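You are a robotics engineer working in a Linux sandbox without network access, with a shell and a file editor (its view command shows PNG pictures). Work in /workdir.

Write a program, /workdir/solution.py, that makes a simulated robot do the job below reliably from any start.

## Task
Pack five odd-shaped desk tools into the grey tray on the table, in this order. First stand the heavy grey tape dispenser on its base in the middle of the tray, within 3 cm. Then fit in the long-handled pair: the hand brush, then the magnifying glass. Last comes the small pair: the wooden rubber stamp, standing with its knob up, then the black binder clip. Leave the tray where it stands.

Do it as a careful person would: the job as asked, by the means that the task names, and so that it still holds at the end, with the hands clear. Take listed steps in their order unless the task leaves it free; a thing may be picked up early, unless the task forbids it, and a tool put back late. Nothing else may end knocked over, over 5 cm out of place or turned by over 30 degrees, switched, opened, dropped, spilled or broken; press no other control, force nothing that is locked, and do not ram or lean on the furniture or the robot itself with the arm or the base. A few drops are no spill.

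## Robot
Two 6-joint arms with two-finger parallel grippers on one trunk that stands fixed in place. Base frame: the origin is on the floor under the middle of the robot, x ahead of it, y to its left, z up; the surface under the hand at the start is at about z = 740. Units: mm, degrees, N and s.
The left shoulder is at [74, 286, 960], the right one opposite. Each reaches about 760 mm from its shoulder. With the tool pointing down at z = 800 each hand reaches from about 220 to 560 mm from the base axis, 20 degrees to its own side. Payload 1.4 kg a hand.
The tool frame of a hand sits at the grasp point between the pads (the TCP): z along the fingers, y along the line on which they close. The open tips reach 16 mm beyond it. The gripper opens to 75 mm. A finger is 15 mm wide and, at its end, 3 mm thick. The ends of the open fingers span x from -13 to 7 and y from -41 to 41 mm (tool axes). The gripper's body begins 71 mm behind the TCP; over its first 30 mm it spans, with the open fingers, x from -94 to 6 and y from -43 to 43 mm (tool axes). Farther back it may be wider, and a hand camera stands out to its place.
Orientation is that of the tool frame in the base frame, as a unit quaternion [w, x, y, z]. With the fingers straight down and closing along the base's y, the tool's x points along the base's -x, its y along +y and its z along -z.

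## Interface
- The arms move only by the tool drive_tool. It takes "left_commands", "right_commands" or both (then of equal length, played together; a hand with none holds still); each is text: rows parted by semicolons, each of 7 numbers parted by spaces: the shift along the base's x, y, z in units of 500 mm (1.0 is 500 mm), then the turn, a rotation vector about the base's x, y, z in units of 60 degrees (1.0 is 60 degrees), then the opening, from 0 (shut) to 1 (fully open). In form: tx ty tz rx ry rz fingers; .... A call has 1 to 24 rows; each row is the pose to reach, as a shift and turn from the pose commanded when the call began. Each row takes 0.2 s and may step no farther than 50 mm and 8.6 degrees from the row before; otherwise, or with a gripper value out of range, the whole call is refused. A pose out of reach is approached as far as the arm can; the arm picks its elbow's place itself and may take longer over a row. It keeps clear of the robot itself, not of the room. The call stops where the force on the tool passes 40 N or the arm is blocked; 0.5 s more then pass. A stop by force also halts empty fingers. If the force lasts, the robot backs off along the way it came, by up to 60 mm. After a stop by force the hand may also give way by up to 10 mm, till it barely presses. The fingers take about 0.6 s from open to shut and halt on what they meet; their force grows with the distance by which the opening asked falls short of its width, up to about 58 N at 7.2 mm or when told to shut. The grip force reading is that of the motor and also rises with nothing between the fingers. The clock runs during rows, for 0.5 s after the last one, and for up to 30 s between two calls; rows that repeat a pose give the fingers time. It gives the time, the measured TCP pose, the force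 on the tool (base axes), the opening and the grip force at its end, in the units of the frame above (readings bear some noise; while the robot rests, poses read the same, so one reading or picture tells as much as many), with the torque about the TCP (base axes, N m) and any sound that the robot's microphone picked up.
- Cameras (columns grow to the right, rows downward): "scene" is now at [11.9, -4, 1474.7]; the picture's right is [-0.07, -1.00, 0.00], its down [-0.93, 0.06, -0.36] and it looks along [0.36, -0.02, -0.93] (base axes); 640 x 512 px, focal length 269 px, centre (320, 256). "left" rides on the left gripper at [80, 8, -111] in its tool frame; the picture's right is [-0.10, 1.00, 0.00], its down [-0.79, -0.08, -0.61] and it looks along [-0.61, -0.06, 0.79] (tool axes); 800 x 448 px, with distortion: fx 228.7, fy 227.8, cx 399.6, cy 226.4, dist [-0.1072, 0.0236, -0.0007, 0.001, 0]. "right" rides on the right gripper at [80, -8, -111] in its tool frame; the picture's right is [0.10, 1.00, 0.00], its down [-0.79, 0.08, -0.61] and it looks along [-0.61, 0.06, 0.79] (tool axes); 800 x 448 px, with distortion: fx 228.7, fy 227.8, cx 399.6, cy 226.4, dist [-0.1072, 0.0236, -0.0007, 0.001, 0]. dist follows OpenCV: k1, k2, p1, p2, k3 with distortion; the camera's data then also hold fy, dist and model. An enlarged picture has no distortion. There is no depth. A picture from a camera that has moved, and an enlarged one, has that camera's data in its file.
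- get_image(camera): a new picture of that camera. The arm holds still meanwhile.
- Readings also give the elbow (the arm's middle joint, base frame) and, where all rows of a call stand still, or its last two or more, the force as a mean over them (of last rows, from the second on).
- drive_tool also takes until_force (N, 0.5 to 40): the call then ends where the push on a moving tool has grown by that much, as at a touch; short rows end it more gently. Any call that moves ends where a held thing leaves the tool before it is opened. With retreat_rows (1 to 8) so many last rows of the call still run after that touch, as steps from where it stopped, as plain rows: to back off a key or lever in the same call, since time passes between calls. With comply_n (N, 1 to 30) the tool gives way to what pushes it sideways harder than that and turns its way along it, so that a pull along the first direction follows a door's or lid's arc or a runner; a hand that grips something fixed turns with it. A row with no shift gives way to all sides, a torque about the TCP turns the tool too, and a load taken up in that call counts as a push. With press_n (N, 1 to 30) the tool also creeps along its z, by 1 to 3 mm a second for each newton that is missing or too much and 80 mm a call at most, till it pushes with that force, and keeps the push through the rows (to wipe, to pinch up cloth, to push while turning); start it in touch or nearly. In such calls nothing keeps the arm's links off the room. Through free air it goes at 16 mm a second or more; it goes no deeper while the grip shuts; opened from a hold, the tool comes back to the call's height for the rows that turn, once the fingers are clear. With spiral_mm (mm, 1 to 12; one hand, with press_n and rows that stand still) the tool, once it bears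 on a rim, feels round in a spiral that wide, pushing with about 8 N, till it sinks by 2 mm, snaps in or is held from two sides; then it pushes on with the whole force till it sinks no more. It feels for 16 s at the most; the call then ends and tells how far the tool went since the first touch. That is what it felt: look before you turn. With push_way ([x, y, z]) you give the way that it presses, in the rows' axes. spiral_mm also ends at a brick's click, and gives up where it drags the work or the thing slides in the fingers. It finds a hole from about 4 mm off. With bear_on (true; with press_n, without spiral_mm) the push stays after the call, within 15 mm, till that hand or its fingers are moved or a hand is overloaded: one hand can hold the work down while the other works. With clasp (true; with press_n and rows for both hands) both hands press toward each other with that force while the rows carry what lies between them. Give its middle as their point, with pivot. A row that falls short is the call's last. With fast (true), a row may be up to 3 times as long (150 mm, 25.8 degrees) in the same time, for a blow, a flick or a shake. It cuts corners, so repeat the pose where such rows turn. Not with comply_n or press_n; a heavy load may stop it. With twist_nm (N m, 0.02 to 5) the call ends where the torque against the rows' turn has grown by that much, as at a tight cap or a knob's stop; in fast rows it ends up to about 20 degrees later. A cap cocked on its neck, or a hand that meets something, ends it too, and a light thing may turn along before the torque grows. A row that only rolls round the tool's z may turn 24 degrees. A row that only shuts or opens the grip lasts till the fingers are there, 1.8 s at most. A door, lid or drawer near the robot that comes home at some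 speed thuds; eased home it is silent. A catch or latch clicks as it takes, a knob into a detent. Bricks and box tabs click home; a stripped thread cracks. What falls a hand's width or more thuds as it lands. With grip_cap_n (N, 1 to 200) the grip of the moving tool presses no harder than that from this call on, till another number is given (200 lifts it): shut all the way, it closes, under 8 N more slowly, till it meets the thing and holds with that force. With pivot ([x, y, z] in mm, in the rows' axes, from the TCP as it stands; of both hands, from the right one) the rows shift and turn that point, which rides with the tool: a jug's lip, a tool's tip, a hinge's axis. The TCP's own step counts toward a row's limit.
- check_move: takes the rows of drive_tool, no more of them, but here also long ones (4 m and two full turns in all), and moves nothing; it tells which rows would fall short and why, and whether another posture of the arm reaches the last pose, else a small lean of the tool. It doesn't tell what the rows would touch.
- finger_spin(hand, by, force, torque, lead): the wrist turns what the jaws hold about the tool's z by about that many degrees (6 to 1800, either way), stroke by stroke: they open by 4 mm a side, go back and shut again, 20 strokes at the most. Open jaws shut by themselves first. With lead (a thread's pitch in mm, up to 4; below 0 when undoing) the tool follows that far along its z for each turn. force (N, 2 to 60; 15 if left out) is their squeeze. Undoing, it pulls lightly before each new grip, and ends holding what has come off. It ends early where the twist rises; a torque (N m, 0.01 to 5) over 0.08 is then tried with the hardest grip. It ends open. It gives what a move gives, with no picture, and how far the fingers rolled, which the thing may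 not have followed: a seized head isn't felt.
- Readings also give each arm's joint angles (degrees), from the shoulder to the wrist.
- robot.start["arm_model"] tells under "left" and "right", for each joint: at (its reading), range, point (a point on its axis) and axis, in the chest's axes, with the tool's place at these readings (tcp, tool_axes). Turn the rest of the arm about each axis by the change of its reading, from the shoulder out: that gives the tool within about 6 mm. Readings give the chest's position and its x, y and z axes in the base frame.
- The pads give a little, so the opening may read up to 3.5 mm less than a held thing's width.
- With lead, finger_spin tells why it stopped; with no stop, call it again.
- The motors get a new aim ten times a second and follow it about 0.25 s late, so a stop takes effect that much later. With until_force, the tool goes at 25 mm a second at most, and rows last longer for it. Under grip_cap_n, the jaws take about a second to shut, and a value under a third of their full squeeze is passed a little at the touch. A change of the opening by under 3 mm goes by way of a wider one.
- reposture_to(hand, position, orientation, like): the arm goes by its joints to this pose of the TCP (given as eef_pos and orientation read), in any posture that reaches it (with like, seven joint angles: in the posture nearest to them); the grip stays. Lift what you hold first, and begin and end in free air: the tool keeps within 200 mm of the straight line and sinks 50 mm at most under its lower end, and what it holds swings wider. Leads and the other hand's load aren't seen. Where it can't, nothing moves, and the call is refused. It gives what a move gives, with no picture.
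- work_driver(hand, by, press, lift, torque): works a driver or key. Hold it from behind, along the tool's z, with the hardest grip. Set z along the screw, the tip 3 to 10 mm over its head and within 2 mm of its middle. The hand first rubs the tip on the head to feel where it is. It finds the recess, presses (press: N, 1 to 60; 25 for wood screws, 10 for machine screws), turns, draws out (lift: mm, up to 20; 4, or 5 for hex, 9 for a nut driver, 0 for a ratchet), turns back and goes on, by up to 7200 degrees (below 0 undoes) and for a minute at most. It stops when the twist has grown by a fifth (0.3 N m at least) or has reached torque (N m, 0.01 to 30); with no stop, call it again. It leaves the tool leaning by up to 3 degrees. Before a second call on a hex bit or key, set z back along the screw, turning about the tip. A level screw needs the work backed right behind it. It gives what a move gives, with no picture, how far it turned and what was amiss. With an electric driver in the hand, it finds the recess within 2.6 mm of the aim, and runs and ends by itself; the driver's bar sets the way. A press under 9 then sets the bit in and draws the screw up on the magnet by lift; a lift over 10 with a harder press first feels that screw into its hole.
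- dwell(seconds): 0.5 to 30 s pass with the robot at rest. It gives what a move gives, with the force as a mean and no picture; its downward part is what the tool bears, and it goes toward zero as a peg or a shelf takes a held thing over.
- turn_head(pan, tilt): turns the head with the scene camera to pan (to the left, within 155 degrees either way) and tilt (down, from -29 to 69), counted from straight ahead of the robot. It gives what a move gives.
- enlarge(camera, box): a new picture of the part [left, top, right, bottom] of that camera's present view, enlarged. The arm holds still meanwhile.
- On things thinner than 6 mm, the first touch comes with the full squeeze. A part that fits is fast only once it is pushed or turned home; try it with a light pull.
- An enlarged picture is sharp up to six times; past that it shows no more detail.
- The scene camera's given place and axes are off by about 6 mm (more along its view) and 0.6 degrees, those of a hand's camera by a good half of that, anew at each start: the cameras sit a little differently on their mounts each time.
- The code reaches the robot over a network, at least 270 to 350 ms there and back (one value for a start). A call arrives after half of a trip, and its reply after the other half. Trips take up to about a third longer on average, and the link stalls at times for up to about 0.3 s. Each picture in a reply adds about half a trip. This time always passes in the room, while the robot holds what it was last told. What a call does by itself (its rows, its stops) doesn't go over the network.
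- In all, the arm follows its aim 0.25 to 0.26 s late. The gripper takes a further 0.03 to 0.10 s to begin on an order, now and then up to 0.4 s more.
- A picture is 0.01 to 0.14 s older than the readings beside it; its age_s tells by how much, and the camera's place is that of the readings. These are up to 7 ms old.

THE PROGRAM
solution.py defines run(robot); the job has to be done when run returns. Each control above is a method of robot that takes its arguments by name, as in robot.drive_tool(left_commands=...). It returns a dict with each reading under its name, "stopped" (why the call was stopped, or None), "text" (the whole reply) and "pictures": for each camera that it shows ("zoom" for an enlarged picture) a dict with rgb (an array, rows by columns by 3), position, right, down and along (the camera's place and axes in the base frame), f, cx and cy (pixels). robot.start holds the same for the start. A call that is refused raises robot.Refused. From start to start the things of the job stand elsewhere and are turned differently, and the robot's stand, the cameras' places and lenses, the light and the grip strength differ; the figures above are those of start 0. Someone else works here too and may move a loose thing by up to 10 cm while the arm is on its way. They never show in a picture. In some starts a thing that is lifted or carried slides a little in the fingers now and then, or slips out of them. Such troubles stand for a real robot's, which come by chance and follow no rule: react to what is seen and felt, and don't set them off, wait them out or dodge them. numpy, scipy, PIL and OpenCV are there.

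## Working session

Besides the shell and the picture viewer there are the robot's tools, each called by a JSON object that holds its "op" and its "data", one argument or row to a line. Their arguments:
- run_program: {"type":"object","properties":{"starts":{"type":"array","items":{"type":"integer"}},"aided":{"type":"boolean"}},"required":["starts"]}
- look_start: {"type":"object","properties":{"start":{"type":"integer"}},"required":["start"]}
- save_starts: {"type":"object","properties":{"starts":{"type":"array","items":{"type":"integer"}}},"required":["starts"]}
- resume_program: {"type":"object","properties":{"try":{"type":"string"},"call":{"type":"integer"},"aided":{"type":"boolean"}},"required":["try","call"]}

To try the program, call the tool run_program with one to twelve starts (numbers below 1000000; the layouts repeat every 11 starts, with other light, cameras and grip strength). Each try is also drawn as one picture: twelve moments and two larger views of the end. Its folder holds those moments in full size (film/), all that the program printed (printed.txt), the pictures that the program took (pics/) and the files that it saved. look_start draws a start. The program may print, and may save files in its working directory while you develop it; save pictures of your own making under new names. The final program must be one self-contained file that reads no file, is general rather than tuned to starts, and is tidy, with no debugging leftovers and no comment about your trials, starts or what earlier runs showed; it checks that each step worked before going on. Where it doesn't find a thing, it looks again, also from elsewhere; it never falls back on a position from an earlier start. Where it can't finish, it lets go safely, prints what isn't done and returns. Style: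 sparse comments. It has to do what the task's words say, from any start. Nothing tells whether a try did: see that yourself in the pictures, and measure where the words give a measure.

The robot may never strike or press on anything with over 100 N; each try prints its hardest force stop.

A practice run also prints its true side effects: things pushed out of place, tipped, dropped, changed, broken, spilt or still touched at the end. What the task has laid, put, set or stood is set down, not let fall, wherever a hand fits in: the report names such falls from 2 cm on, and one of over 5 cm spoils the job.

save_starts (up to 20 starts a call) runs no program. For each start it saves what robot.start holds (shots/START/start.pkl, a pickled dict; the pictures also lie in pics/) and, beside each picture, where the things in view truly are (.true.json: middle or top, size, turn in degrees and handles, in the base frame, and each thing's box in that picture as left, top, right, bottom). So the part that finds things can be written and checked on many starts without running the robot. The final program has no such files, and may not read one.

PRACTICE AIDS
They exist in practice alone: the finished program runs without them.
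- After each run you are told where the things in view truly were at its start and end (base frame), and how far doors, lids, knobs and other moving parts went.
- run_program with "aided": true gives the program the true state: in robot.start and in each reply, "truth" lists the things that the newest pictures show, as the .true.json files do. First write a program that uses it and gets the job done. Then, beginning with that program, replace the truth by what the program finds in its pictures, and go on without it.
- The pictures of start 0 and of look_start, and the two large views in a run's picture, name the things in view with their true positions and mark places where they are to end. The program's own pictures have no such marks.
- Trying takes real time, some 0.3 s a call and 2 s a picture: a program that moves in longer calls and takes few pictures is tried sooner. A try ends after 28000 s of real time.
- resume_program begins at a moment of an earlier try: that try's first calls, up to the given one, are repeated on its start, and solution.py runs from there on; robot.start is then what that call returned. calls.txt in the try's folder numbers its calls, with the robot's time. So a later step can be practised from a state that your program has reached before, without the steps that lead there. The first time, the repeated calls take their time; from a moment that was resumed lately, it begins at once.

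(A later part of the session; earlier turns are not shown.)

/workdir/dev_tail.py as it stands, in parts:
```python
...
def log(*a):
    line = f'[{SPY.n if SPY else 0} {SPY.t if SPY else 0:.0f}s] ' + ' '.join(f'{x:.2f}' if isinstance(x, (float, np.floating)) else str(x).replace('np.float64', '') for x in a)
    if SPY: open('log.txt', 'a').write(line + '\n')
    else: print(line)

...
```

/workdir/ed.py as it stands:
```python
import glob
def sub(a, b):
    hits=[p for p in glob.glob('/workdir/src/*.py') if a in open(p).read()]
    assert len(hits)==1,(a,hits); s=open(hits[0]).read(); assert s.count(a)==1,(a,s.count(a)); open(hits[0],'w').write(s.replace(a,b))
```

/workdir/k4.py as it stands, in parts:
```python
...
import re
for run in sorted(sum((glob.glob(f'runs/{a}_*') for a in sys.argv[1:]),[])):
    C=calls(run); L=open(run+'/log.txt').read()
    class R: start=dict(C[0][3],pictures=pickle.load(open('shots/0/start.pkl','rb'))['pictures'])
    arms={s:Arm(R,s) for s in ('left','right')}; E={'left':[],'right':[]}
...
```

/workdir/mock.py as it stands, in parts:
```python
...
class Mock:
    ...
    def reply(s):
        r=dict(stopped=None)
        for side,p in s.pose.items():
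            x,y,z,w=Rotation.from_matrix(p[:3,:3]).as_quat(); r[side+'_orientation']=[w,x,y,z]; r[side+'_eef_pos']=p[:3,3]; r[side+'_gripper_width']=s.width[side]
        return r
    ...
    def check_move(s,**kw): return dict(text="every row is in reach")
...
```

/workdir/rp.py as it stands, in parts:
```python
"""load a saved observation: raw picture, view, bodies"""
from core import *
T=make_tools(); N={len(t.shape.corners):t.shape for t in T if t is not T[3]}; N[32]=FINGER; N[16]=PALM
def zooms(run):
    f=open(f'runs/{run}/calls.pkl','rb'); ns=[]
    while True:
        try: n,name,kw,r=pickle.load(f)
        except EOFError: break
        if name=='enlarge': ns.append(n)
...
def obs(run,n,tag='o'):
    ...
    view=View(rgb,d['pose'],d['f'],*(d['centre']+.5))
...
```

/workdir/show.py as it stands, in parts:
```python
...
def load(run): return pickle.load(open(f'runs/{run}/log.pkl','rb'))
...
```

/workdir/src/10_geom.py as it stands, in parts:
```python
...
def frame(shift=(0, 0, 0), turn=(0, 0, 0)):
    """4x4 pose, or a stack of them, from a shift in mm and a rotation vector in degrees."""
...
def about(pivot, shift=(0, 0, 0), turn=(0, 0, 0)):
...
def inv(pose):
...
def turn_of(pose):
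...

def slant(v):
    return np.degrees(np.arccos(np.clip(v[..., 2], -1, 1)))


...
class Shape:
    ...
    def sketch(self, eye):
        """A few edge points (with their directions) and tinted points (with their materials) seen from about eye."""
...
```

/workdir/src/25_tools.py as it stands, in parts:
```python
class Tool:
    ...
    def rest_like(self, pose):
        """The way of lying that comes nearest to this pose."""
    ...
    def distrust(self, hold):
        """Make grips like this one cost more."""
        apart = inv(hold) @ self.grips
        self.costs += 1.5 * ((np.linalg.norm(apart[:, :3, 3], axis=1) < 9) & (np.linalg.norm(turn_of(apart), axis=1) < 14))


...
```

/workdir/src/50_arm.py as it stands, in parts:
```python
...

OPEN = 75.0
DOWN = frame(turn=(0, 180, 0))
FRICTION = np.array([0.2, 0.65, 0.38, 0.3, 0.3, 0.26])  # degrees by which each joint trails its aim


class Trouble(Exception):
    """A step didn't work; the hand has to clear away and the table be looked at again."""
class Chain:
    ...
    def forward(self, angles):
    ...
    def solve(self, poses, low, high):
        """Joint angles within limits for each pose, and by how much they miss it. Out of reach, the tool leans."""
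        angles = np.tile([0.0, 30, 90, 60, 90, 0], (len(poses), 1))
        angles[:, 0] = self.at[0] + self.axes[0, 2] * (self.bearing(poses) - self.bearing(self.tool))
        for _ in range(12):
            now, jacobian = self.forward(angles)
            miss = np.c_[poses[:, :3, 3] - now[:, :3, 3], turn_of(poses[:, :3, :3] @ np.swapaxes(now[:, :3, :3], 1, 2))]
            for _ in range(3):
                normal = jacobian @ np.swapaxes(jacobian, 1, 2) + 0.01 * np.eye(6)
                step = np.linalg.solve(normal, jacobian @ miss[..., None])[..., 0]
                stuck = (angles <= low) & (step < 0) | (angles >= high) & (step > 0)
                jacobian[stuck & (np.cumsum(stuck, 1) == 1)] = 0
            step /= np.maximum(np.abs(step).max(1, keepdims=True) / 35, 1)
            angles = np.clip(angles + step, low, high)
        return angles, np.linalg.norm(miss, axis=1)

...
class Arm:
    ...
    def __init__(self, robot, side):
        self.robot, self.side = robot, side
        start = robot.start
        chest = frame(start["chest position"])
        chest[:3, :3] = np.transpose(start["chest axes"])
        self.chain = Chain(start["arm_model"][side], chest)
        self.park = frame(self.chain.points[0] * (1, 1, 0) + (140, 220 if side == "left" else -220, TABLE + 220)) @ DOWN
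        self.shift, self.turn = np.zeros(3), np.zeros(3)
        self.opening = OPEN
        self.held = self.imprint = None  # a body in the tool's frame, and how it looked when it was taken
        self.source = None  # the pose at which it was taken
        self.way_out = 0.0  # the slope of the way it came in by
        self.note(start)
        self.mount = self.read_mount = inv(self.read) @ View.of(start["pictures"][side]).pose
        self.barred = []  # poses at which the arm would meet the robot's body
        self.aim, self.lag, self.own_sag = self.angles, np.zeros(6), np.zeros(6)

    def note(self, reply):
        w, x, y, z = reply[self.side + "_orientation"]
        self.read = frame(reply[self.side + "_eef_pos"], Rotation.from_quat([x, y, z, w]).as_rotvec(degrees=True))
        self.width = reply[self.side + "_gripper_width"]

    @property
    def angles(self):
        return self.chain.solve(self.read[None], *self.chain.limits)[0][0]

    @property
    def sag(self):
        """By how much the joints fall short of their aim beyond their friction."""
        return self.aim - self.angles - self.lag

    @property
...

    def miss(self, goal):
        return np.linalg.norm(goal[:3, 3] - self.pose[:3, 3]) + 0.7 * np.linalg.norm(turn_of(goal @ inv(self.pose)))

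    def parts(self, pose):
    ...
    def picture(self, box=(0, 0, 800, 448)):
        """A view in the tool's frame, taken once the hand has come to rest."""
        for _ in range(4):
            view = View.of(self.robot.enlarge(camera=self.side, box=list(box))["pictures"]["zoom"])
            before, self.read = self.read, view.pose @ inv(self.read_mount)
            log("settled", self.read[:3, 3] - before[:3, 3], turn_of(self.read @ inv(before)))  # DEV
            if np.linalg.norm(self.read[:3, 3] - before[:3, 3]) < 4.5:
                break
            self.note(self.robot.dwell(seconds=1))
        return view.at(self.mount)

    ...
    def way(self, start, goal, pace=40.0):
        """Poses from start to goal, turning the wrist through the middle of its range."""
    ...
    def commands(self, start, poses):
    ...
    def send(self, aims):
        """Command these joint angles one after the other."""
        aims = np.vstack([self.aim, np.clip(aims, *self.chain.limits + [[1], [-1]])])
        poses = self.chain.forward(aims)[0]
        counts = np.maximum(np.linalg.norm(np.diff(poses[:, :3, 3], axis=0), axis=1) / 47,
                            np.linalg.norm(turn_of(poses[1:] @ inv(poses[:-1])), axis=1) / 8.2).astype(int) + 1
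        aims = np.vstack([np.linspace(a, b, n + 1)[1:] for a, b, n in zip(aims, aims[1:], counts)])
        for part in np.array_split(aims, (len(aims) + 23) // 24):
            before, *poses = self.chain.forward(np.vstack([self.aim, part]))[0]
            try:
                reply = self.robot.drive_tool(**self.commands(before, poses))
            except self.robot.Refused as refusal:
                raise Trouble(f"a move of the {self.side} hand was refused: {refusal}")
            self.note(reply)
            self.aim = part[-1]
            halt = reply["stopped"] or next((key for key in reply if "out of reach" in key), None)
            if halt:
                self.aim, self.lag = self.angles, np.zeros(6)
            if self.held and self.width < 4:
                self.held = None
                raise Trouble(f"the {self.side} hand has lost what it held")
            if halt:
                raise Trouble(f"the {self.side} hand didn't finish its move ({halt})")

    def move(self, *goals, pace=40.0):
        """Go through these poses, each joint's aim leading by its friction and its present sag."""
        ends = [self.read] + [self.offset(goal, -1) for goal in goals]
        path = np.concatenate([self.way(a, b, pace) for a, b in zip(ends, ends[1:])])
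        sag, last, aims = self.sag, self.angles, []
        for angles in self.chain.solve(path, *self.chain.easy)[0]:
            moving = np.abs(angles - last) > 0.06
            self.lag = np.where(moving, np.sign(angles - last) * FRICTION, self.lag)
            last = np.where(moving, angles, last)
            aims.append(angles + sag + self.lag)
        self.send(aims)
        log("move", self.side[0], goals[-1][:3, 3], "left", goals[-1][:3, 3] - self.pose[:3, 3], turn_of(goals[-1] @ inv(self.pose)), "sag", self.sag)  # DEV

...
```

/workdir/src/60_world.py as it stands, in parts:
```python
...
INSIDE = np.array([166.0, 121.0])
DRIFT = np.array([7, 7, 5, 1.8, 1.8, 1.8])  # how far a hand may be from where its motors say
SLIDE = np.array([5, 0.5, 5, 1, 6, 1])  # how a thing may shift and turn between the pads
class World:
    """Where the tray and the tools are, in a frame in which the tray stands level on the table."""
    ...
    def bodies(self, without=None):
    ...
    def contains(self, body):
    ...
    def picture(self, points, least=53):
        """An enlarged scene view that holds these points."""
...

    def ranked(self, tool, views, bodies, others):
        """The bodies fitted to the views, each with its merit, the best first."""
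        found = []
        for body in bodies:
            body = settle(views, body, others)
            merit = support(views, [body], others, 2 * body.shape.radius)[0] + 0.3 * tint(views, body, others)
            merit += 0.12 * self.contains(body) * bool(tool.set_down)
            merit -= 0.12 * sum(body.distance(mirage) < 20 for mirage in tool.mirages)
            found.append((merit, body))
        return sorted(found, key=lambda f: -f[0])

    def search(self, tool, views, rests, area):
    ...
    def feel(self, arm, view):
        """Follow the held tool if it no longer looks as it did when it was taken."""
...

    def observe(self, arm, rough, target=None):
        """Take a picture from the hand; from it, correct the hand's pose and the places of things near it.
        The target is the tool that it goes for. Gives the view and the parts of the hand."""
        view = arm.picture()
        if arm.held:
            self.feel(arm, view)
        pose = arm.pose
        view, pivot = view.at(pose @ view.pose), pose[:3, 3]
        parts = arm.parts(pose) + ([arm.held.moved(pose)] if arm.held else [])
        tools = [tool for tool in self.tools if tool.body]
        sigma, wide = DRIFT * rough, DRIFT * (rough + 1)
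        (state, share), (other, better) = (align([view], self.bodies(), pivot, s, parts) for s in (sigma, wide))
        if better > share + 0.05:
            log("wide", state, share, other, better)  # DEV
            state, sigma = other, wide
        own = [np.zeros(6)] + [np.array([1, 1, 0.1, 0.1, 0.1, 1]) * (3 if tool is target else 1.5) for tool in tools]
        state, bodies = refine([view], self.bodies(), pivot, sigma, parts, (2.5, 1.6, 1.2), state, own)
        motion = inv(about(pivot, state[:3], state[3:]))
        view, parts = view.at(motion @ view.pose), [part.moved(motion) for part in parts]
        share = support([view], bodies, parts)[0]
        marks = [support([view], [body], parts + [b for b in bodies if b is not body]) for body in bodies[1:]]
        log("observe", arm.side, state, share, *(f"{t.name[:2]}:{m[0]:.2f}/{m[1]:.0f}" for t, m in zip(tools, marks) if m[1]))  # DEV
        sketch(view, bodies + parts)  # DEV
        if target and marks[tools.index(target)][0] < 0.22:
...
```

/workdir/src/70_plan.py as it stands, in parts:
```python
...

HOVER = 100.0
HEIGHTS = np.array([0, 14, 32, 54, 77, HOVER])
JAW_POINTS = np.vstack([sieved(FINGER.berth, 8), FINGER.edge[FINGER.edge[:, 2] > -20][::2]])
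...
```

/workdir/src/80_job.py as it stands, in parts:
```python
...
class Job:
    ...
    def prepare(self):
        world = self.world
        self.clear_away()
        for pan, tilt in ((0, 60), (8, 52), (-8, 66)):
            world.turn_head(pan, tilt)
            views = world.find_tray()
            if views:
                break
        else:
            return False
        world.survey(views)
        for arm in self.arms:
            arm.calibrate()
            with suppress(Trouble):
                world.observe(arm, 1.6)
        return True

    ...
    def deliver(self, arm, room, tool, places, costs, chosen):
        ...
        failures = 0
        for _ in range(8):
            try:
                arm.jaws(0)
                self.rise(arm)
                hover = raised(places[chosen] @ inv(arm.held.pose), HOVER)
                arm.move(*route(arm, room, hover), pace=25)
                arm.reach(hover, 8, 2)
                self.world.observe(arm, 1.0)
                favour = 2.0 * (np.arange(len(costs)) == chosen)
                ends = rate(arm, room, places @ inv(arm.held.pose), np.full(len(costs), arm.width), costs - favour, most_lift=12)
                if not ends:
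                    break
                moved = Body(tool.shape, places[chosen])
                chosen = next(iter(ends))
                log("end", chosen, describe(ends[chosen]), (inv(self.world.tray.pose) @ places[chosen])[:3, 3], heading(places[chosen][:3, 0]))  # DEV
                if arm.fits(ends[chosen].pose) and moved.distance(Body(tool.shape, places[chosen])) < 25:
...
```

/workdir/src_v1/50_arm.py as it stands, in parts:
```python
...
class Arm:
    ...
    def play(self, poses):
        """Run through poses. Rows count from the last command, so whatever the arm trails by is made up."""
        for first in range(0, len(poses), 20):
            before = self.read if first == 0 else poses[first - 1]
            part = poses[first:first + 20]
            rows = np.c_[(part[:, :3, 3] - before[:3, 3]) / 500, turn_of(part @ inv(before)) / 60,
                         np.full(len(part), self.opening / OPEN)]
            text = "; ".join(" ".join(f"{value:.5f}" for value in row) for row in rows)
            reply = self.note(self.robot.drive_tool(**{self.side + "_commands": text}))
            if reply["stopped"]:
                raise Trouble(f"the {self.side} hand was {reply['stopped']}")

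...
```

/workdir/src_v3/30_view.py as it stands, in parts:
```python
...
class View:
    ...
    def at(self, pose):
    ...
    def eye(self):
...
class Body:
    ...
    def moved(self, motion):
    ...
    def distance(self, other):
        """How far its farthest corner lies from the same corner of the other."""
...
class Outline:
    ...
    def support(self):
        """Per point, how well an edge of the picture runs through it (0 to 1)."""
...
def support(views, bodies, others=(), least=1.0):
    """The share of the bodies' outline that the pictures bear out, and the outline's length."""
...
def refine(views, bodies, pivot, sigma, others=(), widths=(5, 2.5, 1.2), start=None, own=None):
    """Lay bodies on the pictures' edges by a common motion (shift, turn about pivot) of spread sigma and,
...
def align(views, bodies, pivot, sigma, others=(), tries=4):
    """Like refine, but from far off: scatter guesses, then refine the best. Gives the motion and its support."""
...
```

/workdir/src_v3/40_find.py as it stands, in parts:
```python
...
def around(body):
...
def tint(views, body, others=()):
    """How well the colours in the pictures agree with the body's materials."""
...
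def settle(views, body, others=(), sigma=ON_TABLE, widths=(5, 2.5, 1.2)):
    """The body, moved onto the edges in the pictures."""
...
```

```bash
cd /workdir; export OMP_NUM_THREADS=1 OPENBLAS_NUM_THREADS=1; python - <<'E'
from ed import sub
sub('''def slant(v):''','''def apart(pose, other):
    """The shift and the turn from the other pose to this one."""
    return np.concatenate([(pose - other)[..., :3, 3], turn_of(pose @ inv(other))], -1)


def slant(v):''')
sub('''FRICTION = np.array([0.2, 0.65, 0.38, 0.3, 0.3, 0.26])  # degrees by which each joint trails its aim
''','''FRICTION = np.array([0.2, 0.65, 0.38, 0.3, 0.3, 0.26])  # degrees by which each joint trails its aim
ERRORS = np.array([0.3, 0.7, 0.3, 2.3, 1.1, 2.2, 9, 9, 5])  # how far the joints' zeros and the arm's place may be off
SCATTER = np.array([1.6, 1.6, 1.4, 0.5, 0.5, 0.35])  # of the hand's pose as a picture gives it
''')
sub('''            miss = np.c_[poses[:, :3, 3] - now[:, :3, 3], turn_of(poses[:, :3, :3] @ np.swapaxes(now[:, :3, :3], 1, 2))]
''','''            miss = apart(poses, now)
''')
sub('''        self.shift, self.turn = np.zeros(3), np.zeros(3)
''','''        self.forget()
''')
sub('''        self.read = frame(reply[self.side + "_eef_pos"], Rotation.from_quat([x, y, z, w]).as_rotvec(degrees=True))
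        self.width = reply[self.side + "_gripper_width"]

    @property
    def angles(self):
        return self.chain.solve(self.read[None], *self.chain.limits)[0][0]
''','''        self.take(frame(reply[self.side + "_eef_pos"], Rotation.from_quat([x, y, z, w]).as_rotvec(degrees=True)))
        self.width = reply[self.side + "_gripper_width"]

    def take(self, read):
        self.read, self.angles = read, self.chain.solve(read[None], *self.chain.limits)[0][0]
''')
s=open('src/50_arm.py').read()
a=s.index('    @property\n    def pose(self):'); b=s.index('    def miss(self, goal):')
s=s[:a]+'''    def forget(self):
        """Start over on the arm's errors: their estimate, its covariance and what they leave unexplained."""
        self.error, self.doubt, self.rest, self.puzzled = np.zeros(9), np.diag(ERRORS ** 2), np.zeros(6), False

    def offset(self, poses, sign):
        """Poses with that part of the error added or taken off which doesn't lie in the joints."""
        return about(poses[..., :3, 3], sign * (self.error[6:] + self.rest[:3]), sign * self.rest[3:]) @ poses

    @property
    def pose(self):
        return self.offset(self.chain.forward((self.angles + self.error[:6])[None])[0][0], 1)

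    @property
    def slopes(self):
        """How the pose changes with each of the errors."""
        return np.c_[self.chain.forward(self.angles[None])[1][0].T, np.eye(6, 3)]

    @property
    def spread(self):
        return self.slopes @ self.doubt @ self.slopes.T

    def locate(self, pose):
        """Take this as the hand's pose, and learn from it about the errors; an outlier teaches little."""
        self.rest, self.puzzled = np.zeros(6), False
        surprise, weight = apart(pose, self.pose), inv(self.spread + np.diag(SCATTER ** 2))
        gain = self.doubt @ self.slopes.T @ weight / max(1, surprise @ weight @ surprise / 15)
        self.error, self.doubt = self.error + gain @ surprise, self.doubt - gain @ self.slopes @ self.doubt
        self.rest = apart(pose, self.pose)

    def readings(self, poses):
        """What the joints will read at these poses."""
        return self.chain.solve(self.offset(poses, -1), *self.chain.easy)[0] - self.error[:6]

    def slack(self, poses):
        slack = self.chain.slack(self.offset(poses, -1))
        for pose in self.barred:
            slack[(np.linalg.norm(apart(poses, pose).reshape(-1, 2, 3), axis=2) < (35, 18)).all(1)] = 0
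        return slack

    def fits(self, pose):
        """Ask the robot whether the arm keeps clear of its body there, with some room to spare."""
        path = self.way(self.pose, frame((70, 0, HOVER)) @ pose, 15)
        path = np.r_[path[np.linspace(0, len(path) - 1, 3).astype(int)], [frame((-12, 0, -10)) @ pose]]
        now, *path = self.chain.forward(np.vstack([self.aim, self.readings(path)]))[0]
        with suppress(self.robot.Refused):
            text = self.robot.check_move(**self.commands(now, path))["text"]
            if "robot's body" in text and "4 (" in text:
                log("barred", self.side, pose[:3, 3], text)  # DEV
                self.barred.append(pose)
                return False
        return True

'''+s[b:]
open('src/50_arm.py','w').write(s)
sub('''        return np.linalg.norm(goal[:3, 3] - self.pose[:3, 3]) + 0.7 * np.linalg.norm(turn_of(goal @ inv(self.pose)))''',
'''        return np.linalg.norm(apart(goal, self.pose).reshape(2, 3), axis=1) @ (1, 0.7)''')
sub('''            before, self.read = self.read, view.pose @ inv(self.read_mount)
            log("settled", self.read[:3, 3] - before[:3, 3], turn_of(self.read @ inv(before)))  # DEV
            if np.linalg.norm(self.read[:3, 3] - before[:3, 3]) < 4.5:
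''','''            before = self.read
            self.take(view.pose @ inv(self.read_mount))
            log("settled", self.read[:3, 3] - before[:3, 3], turn_of(self.read @ inv(before)))  # DEV
            if np.linalg.norm(apart(self.read, before)[:3]) < 4.5:
''')
sub('''        ends = [self.read] + [self.offset(goal, -1) for goal in goals]
        path = np.concatenate([self.way(a, b, pace) for a, b in zip(ends, ends[1:])])
''','''        path = np.concatenate([self.way(a, b, pace) for a, b in zip([self.pose, *goals], goals)])
''')
sub("for angles in self.chain.solve(path, *self.chain.easy)[0]:","for angles in self.readings(path):")
sub('''            if halt:
                self.aim, self.lag = self.angles, np.zeros(6)
''','''            if halt:
                self.aim, self.lag = self.angles, np.zeros(6)
                self.barred.append(self.offset(self.chain.forward(aims[-1:] + self.error[:6])[0][0], 1))
''')
sub("# poses at which the arm would meet the robot's body","# poses that the arm has turned out not to reach")
sub('''HOVER = 100.0
''','')
sub('''OPEN = 75.0
''','''OPEN = 75.0
HOVER = 100.0
''')
sub('''        apart = inv(hold) @ self.grips
        self.costs += 1.5 * ((np.linalg.norm(apart[:, :3, 3], axis=1) < 9) & (np.linalg.norm(turn_of(apart), axis=1) < 14))
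''','''        self.costs += 1.5 * alike(self.grips, hold, 9, 14)
''')
sub('''            slack[(np.linalg.norm(apart(poses, pose).reshape(-1, 2, 3), axis=2) < (35, 18)).all(1)] = 0
''','''            slack[alike(poses, pose, 35, 18)] = 0
''')
sub('''def slant(v):''','''def alike(poses, pose, shift, turn):
    return (np.linalg.norm(apart(poses, pose).reshape(-1, 2, 3), axis=2) < (shift, turn)).all(1)


def slant(v):''')
sub('''        sigma, wide = DRIFT * rough, DRIFT * (rough + 1)
        (state, share), (other, better) = (align([view], self.bodies(), pivot, s, parts) for s in (sigma, wide))
        if better > share + 0.05:
            log("wide", state, share, other, better)  # DEV
            state, sigma = other, wide
''','''        sigma = np.sqrt(np.square(DRIFT * rough) + np.diag(arm.spread))
        state = align([view], self.bodies(), pivot, sigma, parts)[0]
''')
sub("DRIFT = np.array([7, 7, 5, 1.8, 1.8, 1.8])  # how far a hand may be from where its motors say","DRIFT = np.array([6, 6, 5, 1.8, 1.8, 1.4])  # how far a hand may be from where it is thought to be after a long move")
sub("world.observe(arm, 1.6)","world.observe(arm, 1.0)")
E
cat > k7.py <<'E'
from rp import *
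import re
class R: start=pickle.load(open('shots/0/start.pkl','rb'))
w=World(R); byshape={len(t.shape.corners):t for t in w.tools}
for run in sorted(sum((glob.glob(f'runs/{a}') for a in sys.argv[1:]),[])):
    L=open(run+'/log.txt').read().splitlines(); name=None; k=0
    for l in L:
        if '] plan ' in l: name=next(t for t in w.tools if t.name in l); k=0
        m=re.match(r'\[(\d+) \d+s\] observe \w+ \[(.*?)\]',l)
        if m and name and k<1:
            k+=1; n=int(m.group(1)); state=np.array(m.group(2).split(),float); view,B,parts,d=obs(run[5:],n)
            tool=name; i=next(i for i,b in enumerate(B) if b.shape is T[w.tools.index(tool)].shape); w.tray=B[0]
            for t,t2 in zip(w.tools,T): t.shape=t2.shape; t.body=next((b for b in B if b.shape is t2.shape),None)
            others=w.bodies(tool)+parts; t0=time.time()
            exp=w.ranked(tool,[view],[tool.body],others)[0][0]
            rng=np.random.default_rng(n); big=np.linalg.norm(state[:3])>31
            M=about(parts[2].pose[:3,3],state[:3],state[3:]) if big else about(parts[2].pose[:3,3],rng.normal(size=3)*2.5,rng.normal(size=3)*.7)
            v=view.at(M@view.pose); others=w.bodies(tool)+[p.moved(M) for p in parts]
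            f=w.ranked(tool,[v],w.search(tool,[v],[tool.rest_like(tool.body.pose)],around(tool.body)),others)
            print(run[5:],n,tool.name[:4],f'exp {exp:.2f}',' '.join(f'{m:.2f}@{np.linalg.norm(b.middle-tool.body.middle):.0f}/{b.distance(tool.body):.0f}' for m,b in f[:3]),f'{time.time()-t0:.1f}s','BIG'*int(big),l[l.index('] 0.')+2:][:60])
E
python k7.py 021_start67 021_start77 021_start68 021_start69 021_start7[0-3]
```

```text
021_start67 20 tape exp 0.27 0.78@70/71 0.56@69/205 0.48@68/197 0.8s BIG 0.24 ta:0.25/1084 ru:0.01/29
021_start67 39 tape exp 0.24 0.63@45/46 0.45@48/193 0.41@48/183 0.7s  0.22 ta:0.22/1179 ru:0.00/31
021_start67 50 tape exp 0.77 0.63@48/49 0.47@50/193 0.43@49/185 0.7s BIG 0.52 ta:0.50/1219 ru:0.64/174
021_start67 88 hand exp 0.53 0.53@5/6 0.34@46/50 0.28@139/278 0.9s  0.37 ta:0.39/1118 ha:0.35/711 ma:0.59/800 ru:0.45/327 bi:0.2
021_start67 124 magn exp 0.95 0.86@4/5 0.74@97/276 0.63@97/272 0.9s  0.39 ta:0.19/824 ha:0.34/595 ma:0.66/677 ru:0.40/180 bi:0.03
021_start67 159 rubb exp 0.75 0.74@4/5 0.48@4/32 0.48@4/58 0.4s  0.45 ta:0.47/1167 ha:0.28/446 ru:0.46/280 bi:0.30/221
021_start67 195 bind exp 0.59 0.59@1/1 0.57@32/84 0.36@26/76 0.5s  0.48 ta:0.59/462 ha:0.44/109 bi:0.29/229
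021_start68 19 tape exp 0.76 0.76@2/3 0.58@2/161 0.57@15/171 0.7s  0.49 ta:0.48/1115 ru:0.53/189
021_start68 57 hand exp 0.38 0.38@26/287 0.33@6/7 0.27@43/43 0.8s  0.39 ta:0.38/1262 ha:0.38/657 ma:0.59/637 ru:0.55/179 bi:0.2
021_start68 93 magn exp 1.00 1.01@3/3 0.63@12/35 0.56@84/238 0.6s  0.40 ta:0.27/991 ha:0.38/575 ma:0.68/605 ru:0.44/274 bi:0.21
021_start68 128 rubb exp 0.61 0.57@3/4 0.41@3/23 0.38@3/62 0.5s  0.34 ta:0.32/495 ha:0.25/456 ma:0.26/94 ru:0.32/250 bi:0.27/
021_start68 173 bind exp 0.69 0.69@5/5 0.61@32/84 0.49@87/107 0.4s  0.51 ta:0.61/41 ma:0.51/649 bi:0.40/236
021_start69 19 tape exp 0.75 0.74@2/3 0.74@2/3 0.58@4/160 0.9s  0.46 ta:0.47/978 ru:0.44/277
021_start69 58 hand exp 0.33 0.34@5/5 0.28@37/45 0.26@38/300 0.8s  0.38 ta:0.37/1247 ha:0.34/660 ma:0.54/747 bi:0.30/106
021_start69 99 magn exp 0.91 0.91@3/4 0.62@103/282 0.59@102/279 0.8s  0.44 ha:0.26/215 ma:0.65/678
021_start69 133 rubb exp 0.59 0.48@5/8 0.45@8/25 0.38@8/65 0.4s  0.33 ta:0.36/1246 ha:0.19/767 ma:0.34/488 ru:0.32/267 bi:0.2
021_start69 171 bind exp 0.59 0.60@0/1 0.51@32/83 0.38@25/74 0.4s  0.47 ta:0.55/652 ha:0.27/149 ru:0.32/312 bi:0.31/232
021_start70 19 tape exp 0.78 0.77@2/3 0.76@2/2 0.54@3/159 0.6s  0.49 ta:0.50/1249 ru:0.44/287
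021_start70 57 hand exp 0.33 0.32@6/7 0.25@161/305 0.23@163/276 1.0s  0.39 ta:0.51/1247 ha:0.33/654 ma:0.44/800 bi:0.22/93
021_start70 94 magn exp 0.69 0.68@3/3 0.59@7/14 0.51@17/42 0.7s  0.43 ta:0.30/993 ha:0.35/816 ma:0.45/650 ru:0.55/400 bi:0.09
021_start70 130 rubb exp 0.69 0.67@3/4 0.51@3/16 0.43@3/29 0.3s  0.36 ta:0.39/1343 ha:0.35/792 ma:0.36/325 ru:0.40/273 bi:0.3
021_start70 178 bind exp 0.67 0.68@2/3 0.58@32/83 0.32@17/45 0.5s  0.43 ta:0.40/1136 ha:0.39/632 ma:0.41/551 ru:0.29/18 bi:0.38
021_start71 19 tape exp 0.66 0.66@2/4 0.52@13/14 0.51@3/159 0.7s  0.40 ta:0.39/1149 ru:0.42/299
021_start71 57 hand exp 0.43 0.46@5/6 0.37@23/286 0.33@35/307 0.8s  0.39 ta:0.43/1128 ha:0.33/733 ma:0.61/719 ru:0.54/376 bi:0.3
021_start71 92 magn exp 0.93 0.83@9/10 0.70@90/266 0.59@95/280 0.8s  0.47 ta:0.48/345 ha:0.30/530 ma:0.66/659
021_start71 127 rubb exp 0.60 0.60@6/6 0.45@5/67 0.44@5/24 0.4s  0.31 ta:0.41/1658 ha:0.23/606 ma:0.44/310 ru:0.35/268 bi:0.3
021_start71 164 bind exp 0.65 0.63@3/3 0.50@32/84 0.43@227/237 0.5s  0.25 ta:0.19/322 ha:0.01/24 ma:0.26/193 ru:0.25/75 bi:0.36/2
021_start72 19 tape exp 0.74 0.73@2/3 0.73@2/3 0.50@2/159 0.6s  0.45 ta:0.46/1259 ru:0.41/292
021_start72 56 hand exp 0.32 0.31@2/4 0.27@20/21 0.22@51/51 0.7s  0.39 ta:0.45/1329 ha:0.33/654 ma:0.50/489 bi:0.13/136
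021_start72 94 magn exp 0.94 0.73@2/6 0.50@30/86 0.39@13/34 0.8s  0.52 ha:0.32/15 ma:0.64/543
021_start72 131 rubb exp 0.72 0.70@5/5 0.50@5/24 0.47@5/66 0.4s  0.39 ta:0.42/1467 ha:0.28/777 ma:0.38/391 ru:0.43/276 bi:0.2
021_start72 170 bind exp 0.71 0.70@10/10 0.62@24/76 0.41@17/67 0.4s  0.49 ta:0.53/367 ha:0.36/200 ma:0.46/128 ru:0.40/297 bi:0.42
021_start73 19 tape exp 0.79 0.78@2/3 0.59@15/16 0.55@15/172 0.6s  0.47 ta:0.51/1141 ru:0.32/165 bi:0.40/259
021_start73 60 hand exp 0.36 0.34@3/4 0.16@118/395 0.14@112/390 0.8s  0.41 ta:0.36/1266 ha:0.36/597 ma:0.60/685 ru:0.12/20 bi:0.26
021_start73 107 magn exp 0.92 0.93@4/4 0.56@13/35 0.56@11/32 0.6s  0.34 ta:0.20/680 ha:0.38/597 ma:0.61/580 ru:0.29/234 bi:0.22
021_start73 143 rubb exp 0.72 0.66@4/4 0.60@5/9 0.46@5/33 0.3s  0.38 ta:0.41/1150 ha:0.27/303 ru:0.43/262 bi:0.35/289
021_start73 180 bind exp 0.62 0.62@1/1 0.55@30/82 0.38@12/26 0.4s  0.50 ta:0.51/1330 ha:0.30/494 ma:0.56/168 ru:0.46/272 bi:0.3
021_start77 19 tape exp 0.62 0.59@64/66 0.46@64/222 0.39@98/255 0.7s BIG 0.30 ta:0.36/1089 ru:0.08/265
021_start77 69 tape exp 0.15 0.55@51/52 0.51@59/215 0.35@17/169 0.6s  0.14 ta:0.15/989 ru:0.10/303
021_start77 77 tape exp 0.16 0.61@50/50 0.53@58/215 0.43@46/56 0.6s  0.14 ta:0.16/986 ru:0.09/297
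021_start77 85 tape exp 0.16 0.74@54/54 0.61@62/218 0.41@18/167 0.6s  0.14 ta:0.15/987 ru:0.11/307
021_start77 93 tape exp 0.17 0.64@54/54 0.57@69/225 0.36@19/167 0.6s  0.14 ta:0.15/978 ru:0.11/310
021_start77 101 tape exp 0.14 0.61@57/58 0.56@70/226 0.42@39/195 0.7s  0.12 ta:0.13/978 ru:0.10/325
021_start77 109 tape exp 0.16 0.69@57/58 0.60@66/222 0.39@20/166 0.8s  0.15 ta:0.16/987 ru:0.11/304
021_start77 117 tape exp 0.14 0.66@67/68 0.66@67/68 0.59@79/236 0.6s  0.12 ta:0.13/977 ru:0.11/323
021_start77 125 hand exp 0.47 0.47@9/10 0.33@94/102 0.19@131/409 1.0s  0.41 ta:0.32/449 ha:0.47/660 ma:0.53/688 bi:0.16/127
021_start77 163 magn exp 0.75 0.75@6/8 0.59@107/284 0.55@101/273 0.6s  0.51 ma:0.51/650
021_start77 200 rubb exp 0.56 0.57@81/81 0.41@121/136 0.36@77/94 0.4s BIG 0.37 ta:0.37/1070 ha:0.18/172 ma:0.40/73 ru:0.31/232 bi:0.23
021_start77 236 bind exp 0.62 0.62@8/9 0.59@38/90 0.27@106/145 0.4s  0.36 ta:0.39/1630 ha:0.25/574 ma:0.37/448 ru:0.33/280 bi:0.3
```

```bash
cd /workdir; export OMP_NUM_THREADS=1 OPENBLAS_NUM_THREADS=1; python - <<'E'
s=open('src/60_world.py').read()
a=s.index('    def observe(self')
s=s[:a]+'''    def strayed(self, tool, view, hand):
        """The best merit of the tool away from where it is thought to be."""
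        found = self.search(tool, [view], [tool.rest_like(tool.body.pose)], around(tool.body))
        found = self.ranked(tool, [view], found, self.bodies(tool) + hand)
        return max([0] + [merit for merit, body in found if np.linalg.norm(body.middle - tool.body.middle) > 20])

    def observe(self, arm, rough, target=None):
        """Take a picture from the hand; from it, correct the hand's pose and the places of things near it.
        The target is the tool that it goes for. Gives the view and the parts of the hand."""
        view = arm.picture()
        if arm.held:
            self.feel(arm, view)
        pose = arm.pose
        view, pivot = view.at(pose @ view.pose), pose[:3, 3]
        parts = arm.parts(pose) + ([arm.held.moved(pose)] if arm.held else [])
        elsewhere = self.strayed(target, view, parts) if target else 0

        tools = [tool for tool in self.tools if tool.body]
        sigma = np.sqrt(np.square(DRIFT * rough) + np.diag(arm.spread))
        own = [np.zeros(6)] + [np.array([1, 1, 0.1, 0.1, 0.1, 1]) * (3 if tool is target else 1.5) for tool in tools]
        state = align([view], self.bodies(), pivot, sigma, parts)[0]
        state, bodies = refine([view], self.bodies(), pivot, sigma, parts, (2.5, 1.6, 1.2), state, own)
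        motion = inv(about(pivot, state[:3], state[3:]))
        view, parts = view.at(motion @ view.pose), [part.moved(motion) for part in parts]
        share = support([view], bodies, parts)[0]
        marks = [support([view], [body], parts + [b for b in bodies if b is not body]) for body in bodies[1:]]
        log("observe", arm.side, state, share, *(f"{t.name[:2]}:{m[0]:.2f}/{m[1]:.0f}" for t, m in zip(tools, marks) if m[1]))  # DEV
        sketch(view, bodies + parts)  # DEV

        if target:
            k = tools.index(target)
            merit = self.merit(target, [view], bodies[k + 1], self.bodies(target) + parts)
            log("target", merit, elsewhere)  # DEV
            if marks[k][0] < 0.2 or elsewhere > merit + 0.15:
                target.mirages.append(target.body)
                arm.puzzle(f"the {target.name} isn't where it was")
        if share < 0.18:
            arm.puzzle(f"the {arm.side} hand's camera doesn't show what was expected")
        arm.locate(motion @ pose)
        log("error", arm.error, arm.rest)  # DEV
        for tool, body, (share, length) in zip(tools, bodies[1:], marks):
            if share > 0.22 and length > tool.shape.radius * 3:
                tool.body = body
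        return view, parts
'''
open('src/60_world.py','w').write(s)
from ed import sub
sub('''    def ranked(self, tool, views, bodies, others):
        """The bodies fitted to the views, each with its merit, the best first."""
        found = []
        for body in bodies:
            body = settle(views, body, others)
            merit = support(views, [body], others, 2 * body.shape.radius)[0] + 0.3 * tint(views, body, others)
            merit += 0.12 * self.contains(body) * bool(tool.set_down)
            merit -= 0.12 * sum(body.distance(mirage) < 20 for mirage in tool.mirages)
            found.append((merit, body))
        return sorted(found, key=lambda f: -f[0])
''','''    def merit(self, tool, views, body, others):
        """How well the views bear out that this body is the tool."""
        merit = support(views, [body], others, 2 * body.shape.radius)[0] + 0.3 * tint(views, body, others)
        return merit + 0.12 * self.contains(body) * bool(tool.set_down)

    def ranked(self, tool, views, bodies, others):
        """The bodies fitted to the views, each with its merit, the best first."""
        found = []
        for body in bodies:
            body = settle(views, body, others)
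            missed = sum(body.distance(mirage) < 20 for mirage in tool.mirages)
            found.append((self.merit(tool, views, body, others) - 0.12 * missed, body))
        return sorted(found, key=lambda f: -f[0])
''')
sub('''    def offset(self, poses, sign):''','''    def puzzle(self, why):
        """A picture made no sense; after two in a row the estimate of the errors is in doubt too."""
        self.puzzled = not self.puzzled
        if not self.puzzled:
            self.forget()
        raise Trouble(why)

    def offset(self, poses, sign):''')
E
python build.py; python mock.py 0.02 3 2>&1 | tail -24; cat > lg.sh <<'E'
#!/bin/bash
# summary of runs
for d in runs/$1_*; do echo "== $d $(tail -1 $d/log.txt | cut -c1-60)"; grep " trouble \| STOPPED \| SOUND \| barred \| plan .*table" $d/log.txt | cut -c1-130; done
E
chmod +x lg.sh
```

```text
-- 3
   plan tape dispenser right (c0.4 p[ 442.  -326.7  765.6] yaw-90 lean10 roll0 open75 tilt0) 
   mock: let go tape dispenser from 0.0
   plan hand brush left (c0.9 p[410.5 195.  797.6] yaw0 lean10 roll0 open50 tilt0) 
   mock: let go hand brush from 0.0
   plan magnifying glass left (c0.3 p[396.9 416.9 758. ] yaw19 lean10 roll0 open42 tilt0) 
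   mock: SLIP magnifying glass from 14.0
the left hand has lost what it held
   plan magnifying glass right (c1.8 p[292.7  -6.2 762.5] yaw110 lean20 roll0 open34 tilt0) 
   mock: let go magnifying glass from 0.0
   plan rubber stamp right (c0.9 p[ 321.3 -314.   802.1] yaw20 lean20 roll0 open56 tilt0) 
   mock: let go rubber stamp from 0.0
   plan binder clip right (c3.5 p[ 401.8 -156.3  760.7] yaw-37 lean8 roll8 open51 tilt0) 
   mock: let go binder clip from 0.0
All five tools are packed.
calls 142 cpu 20
```

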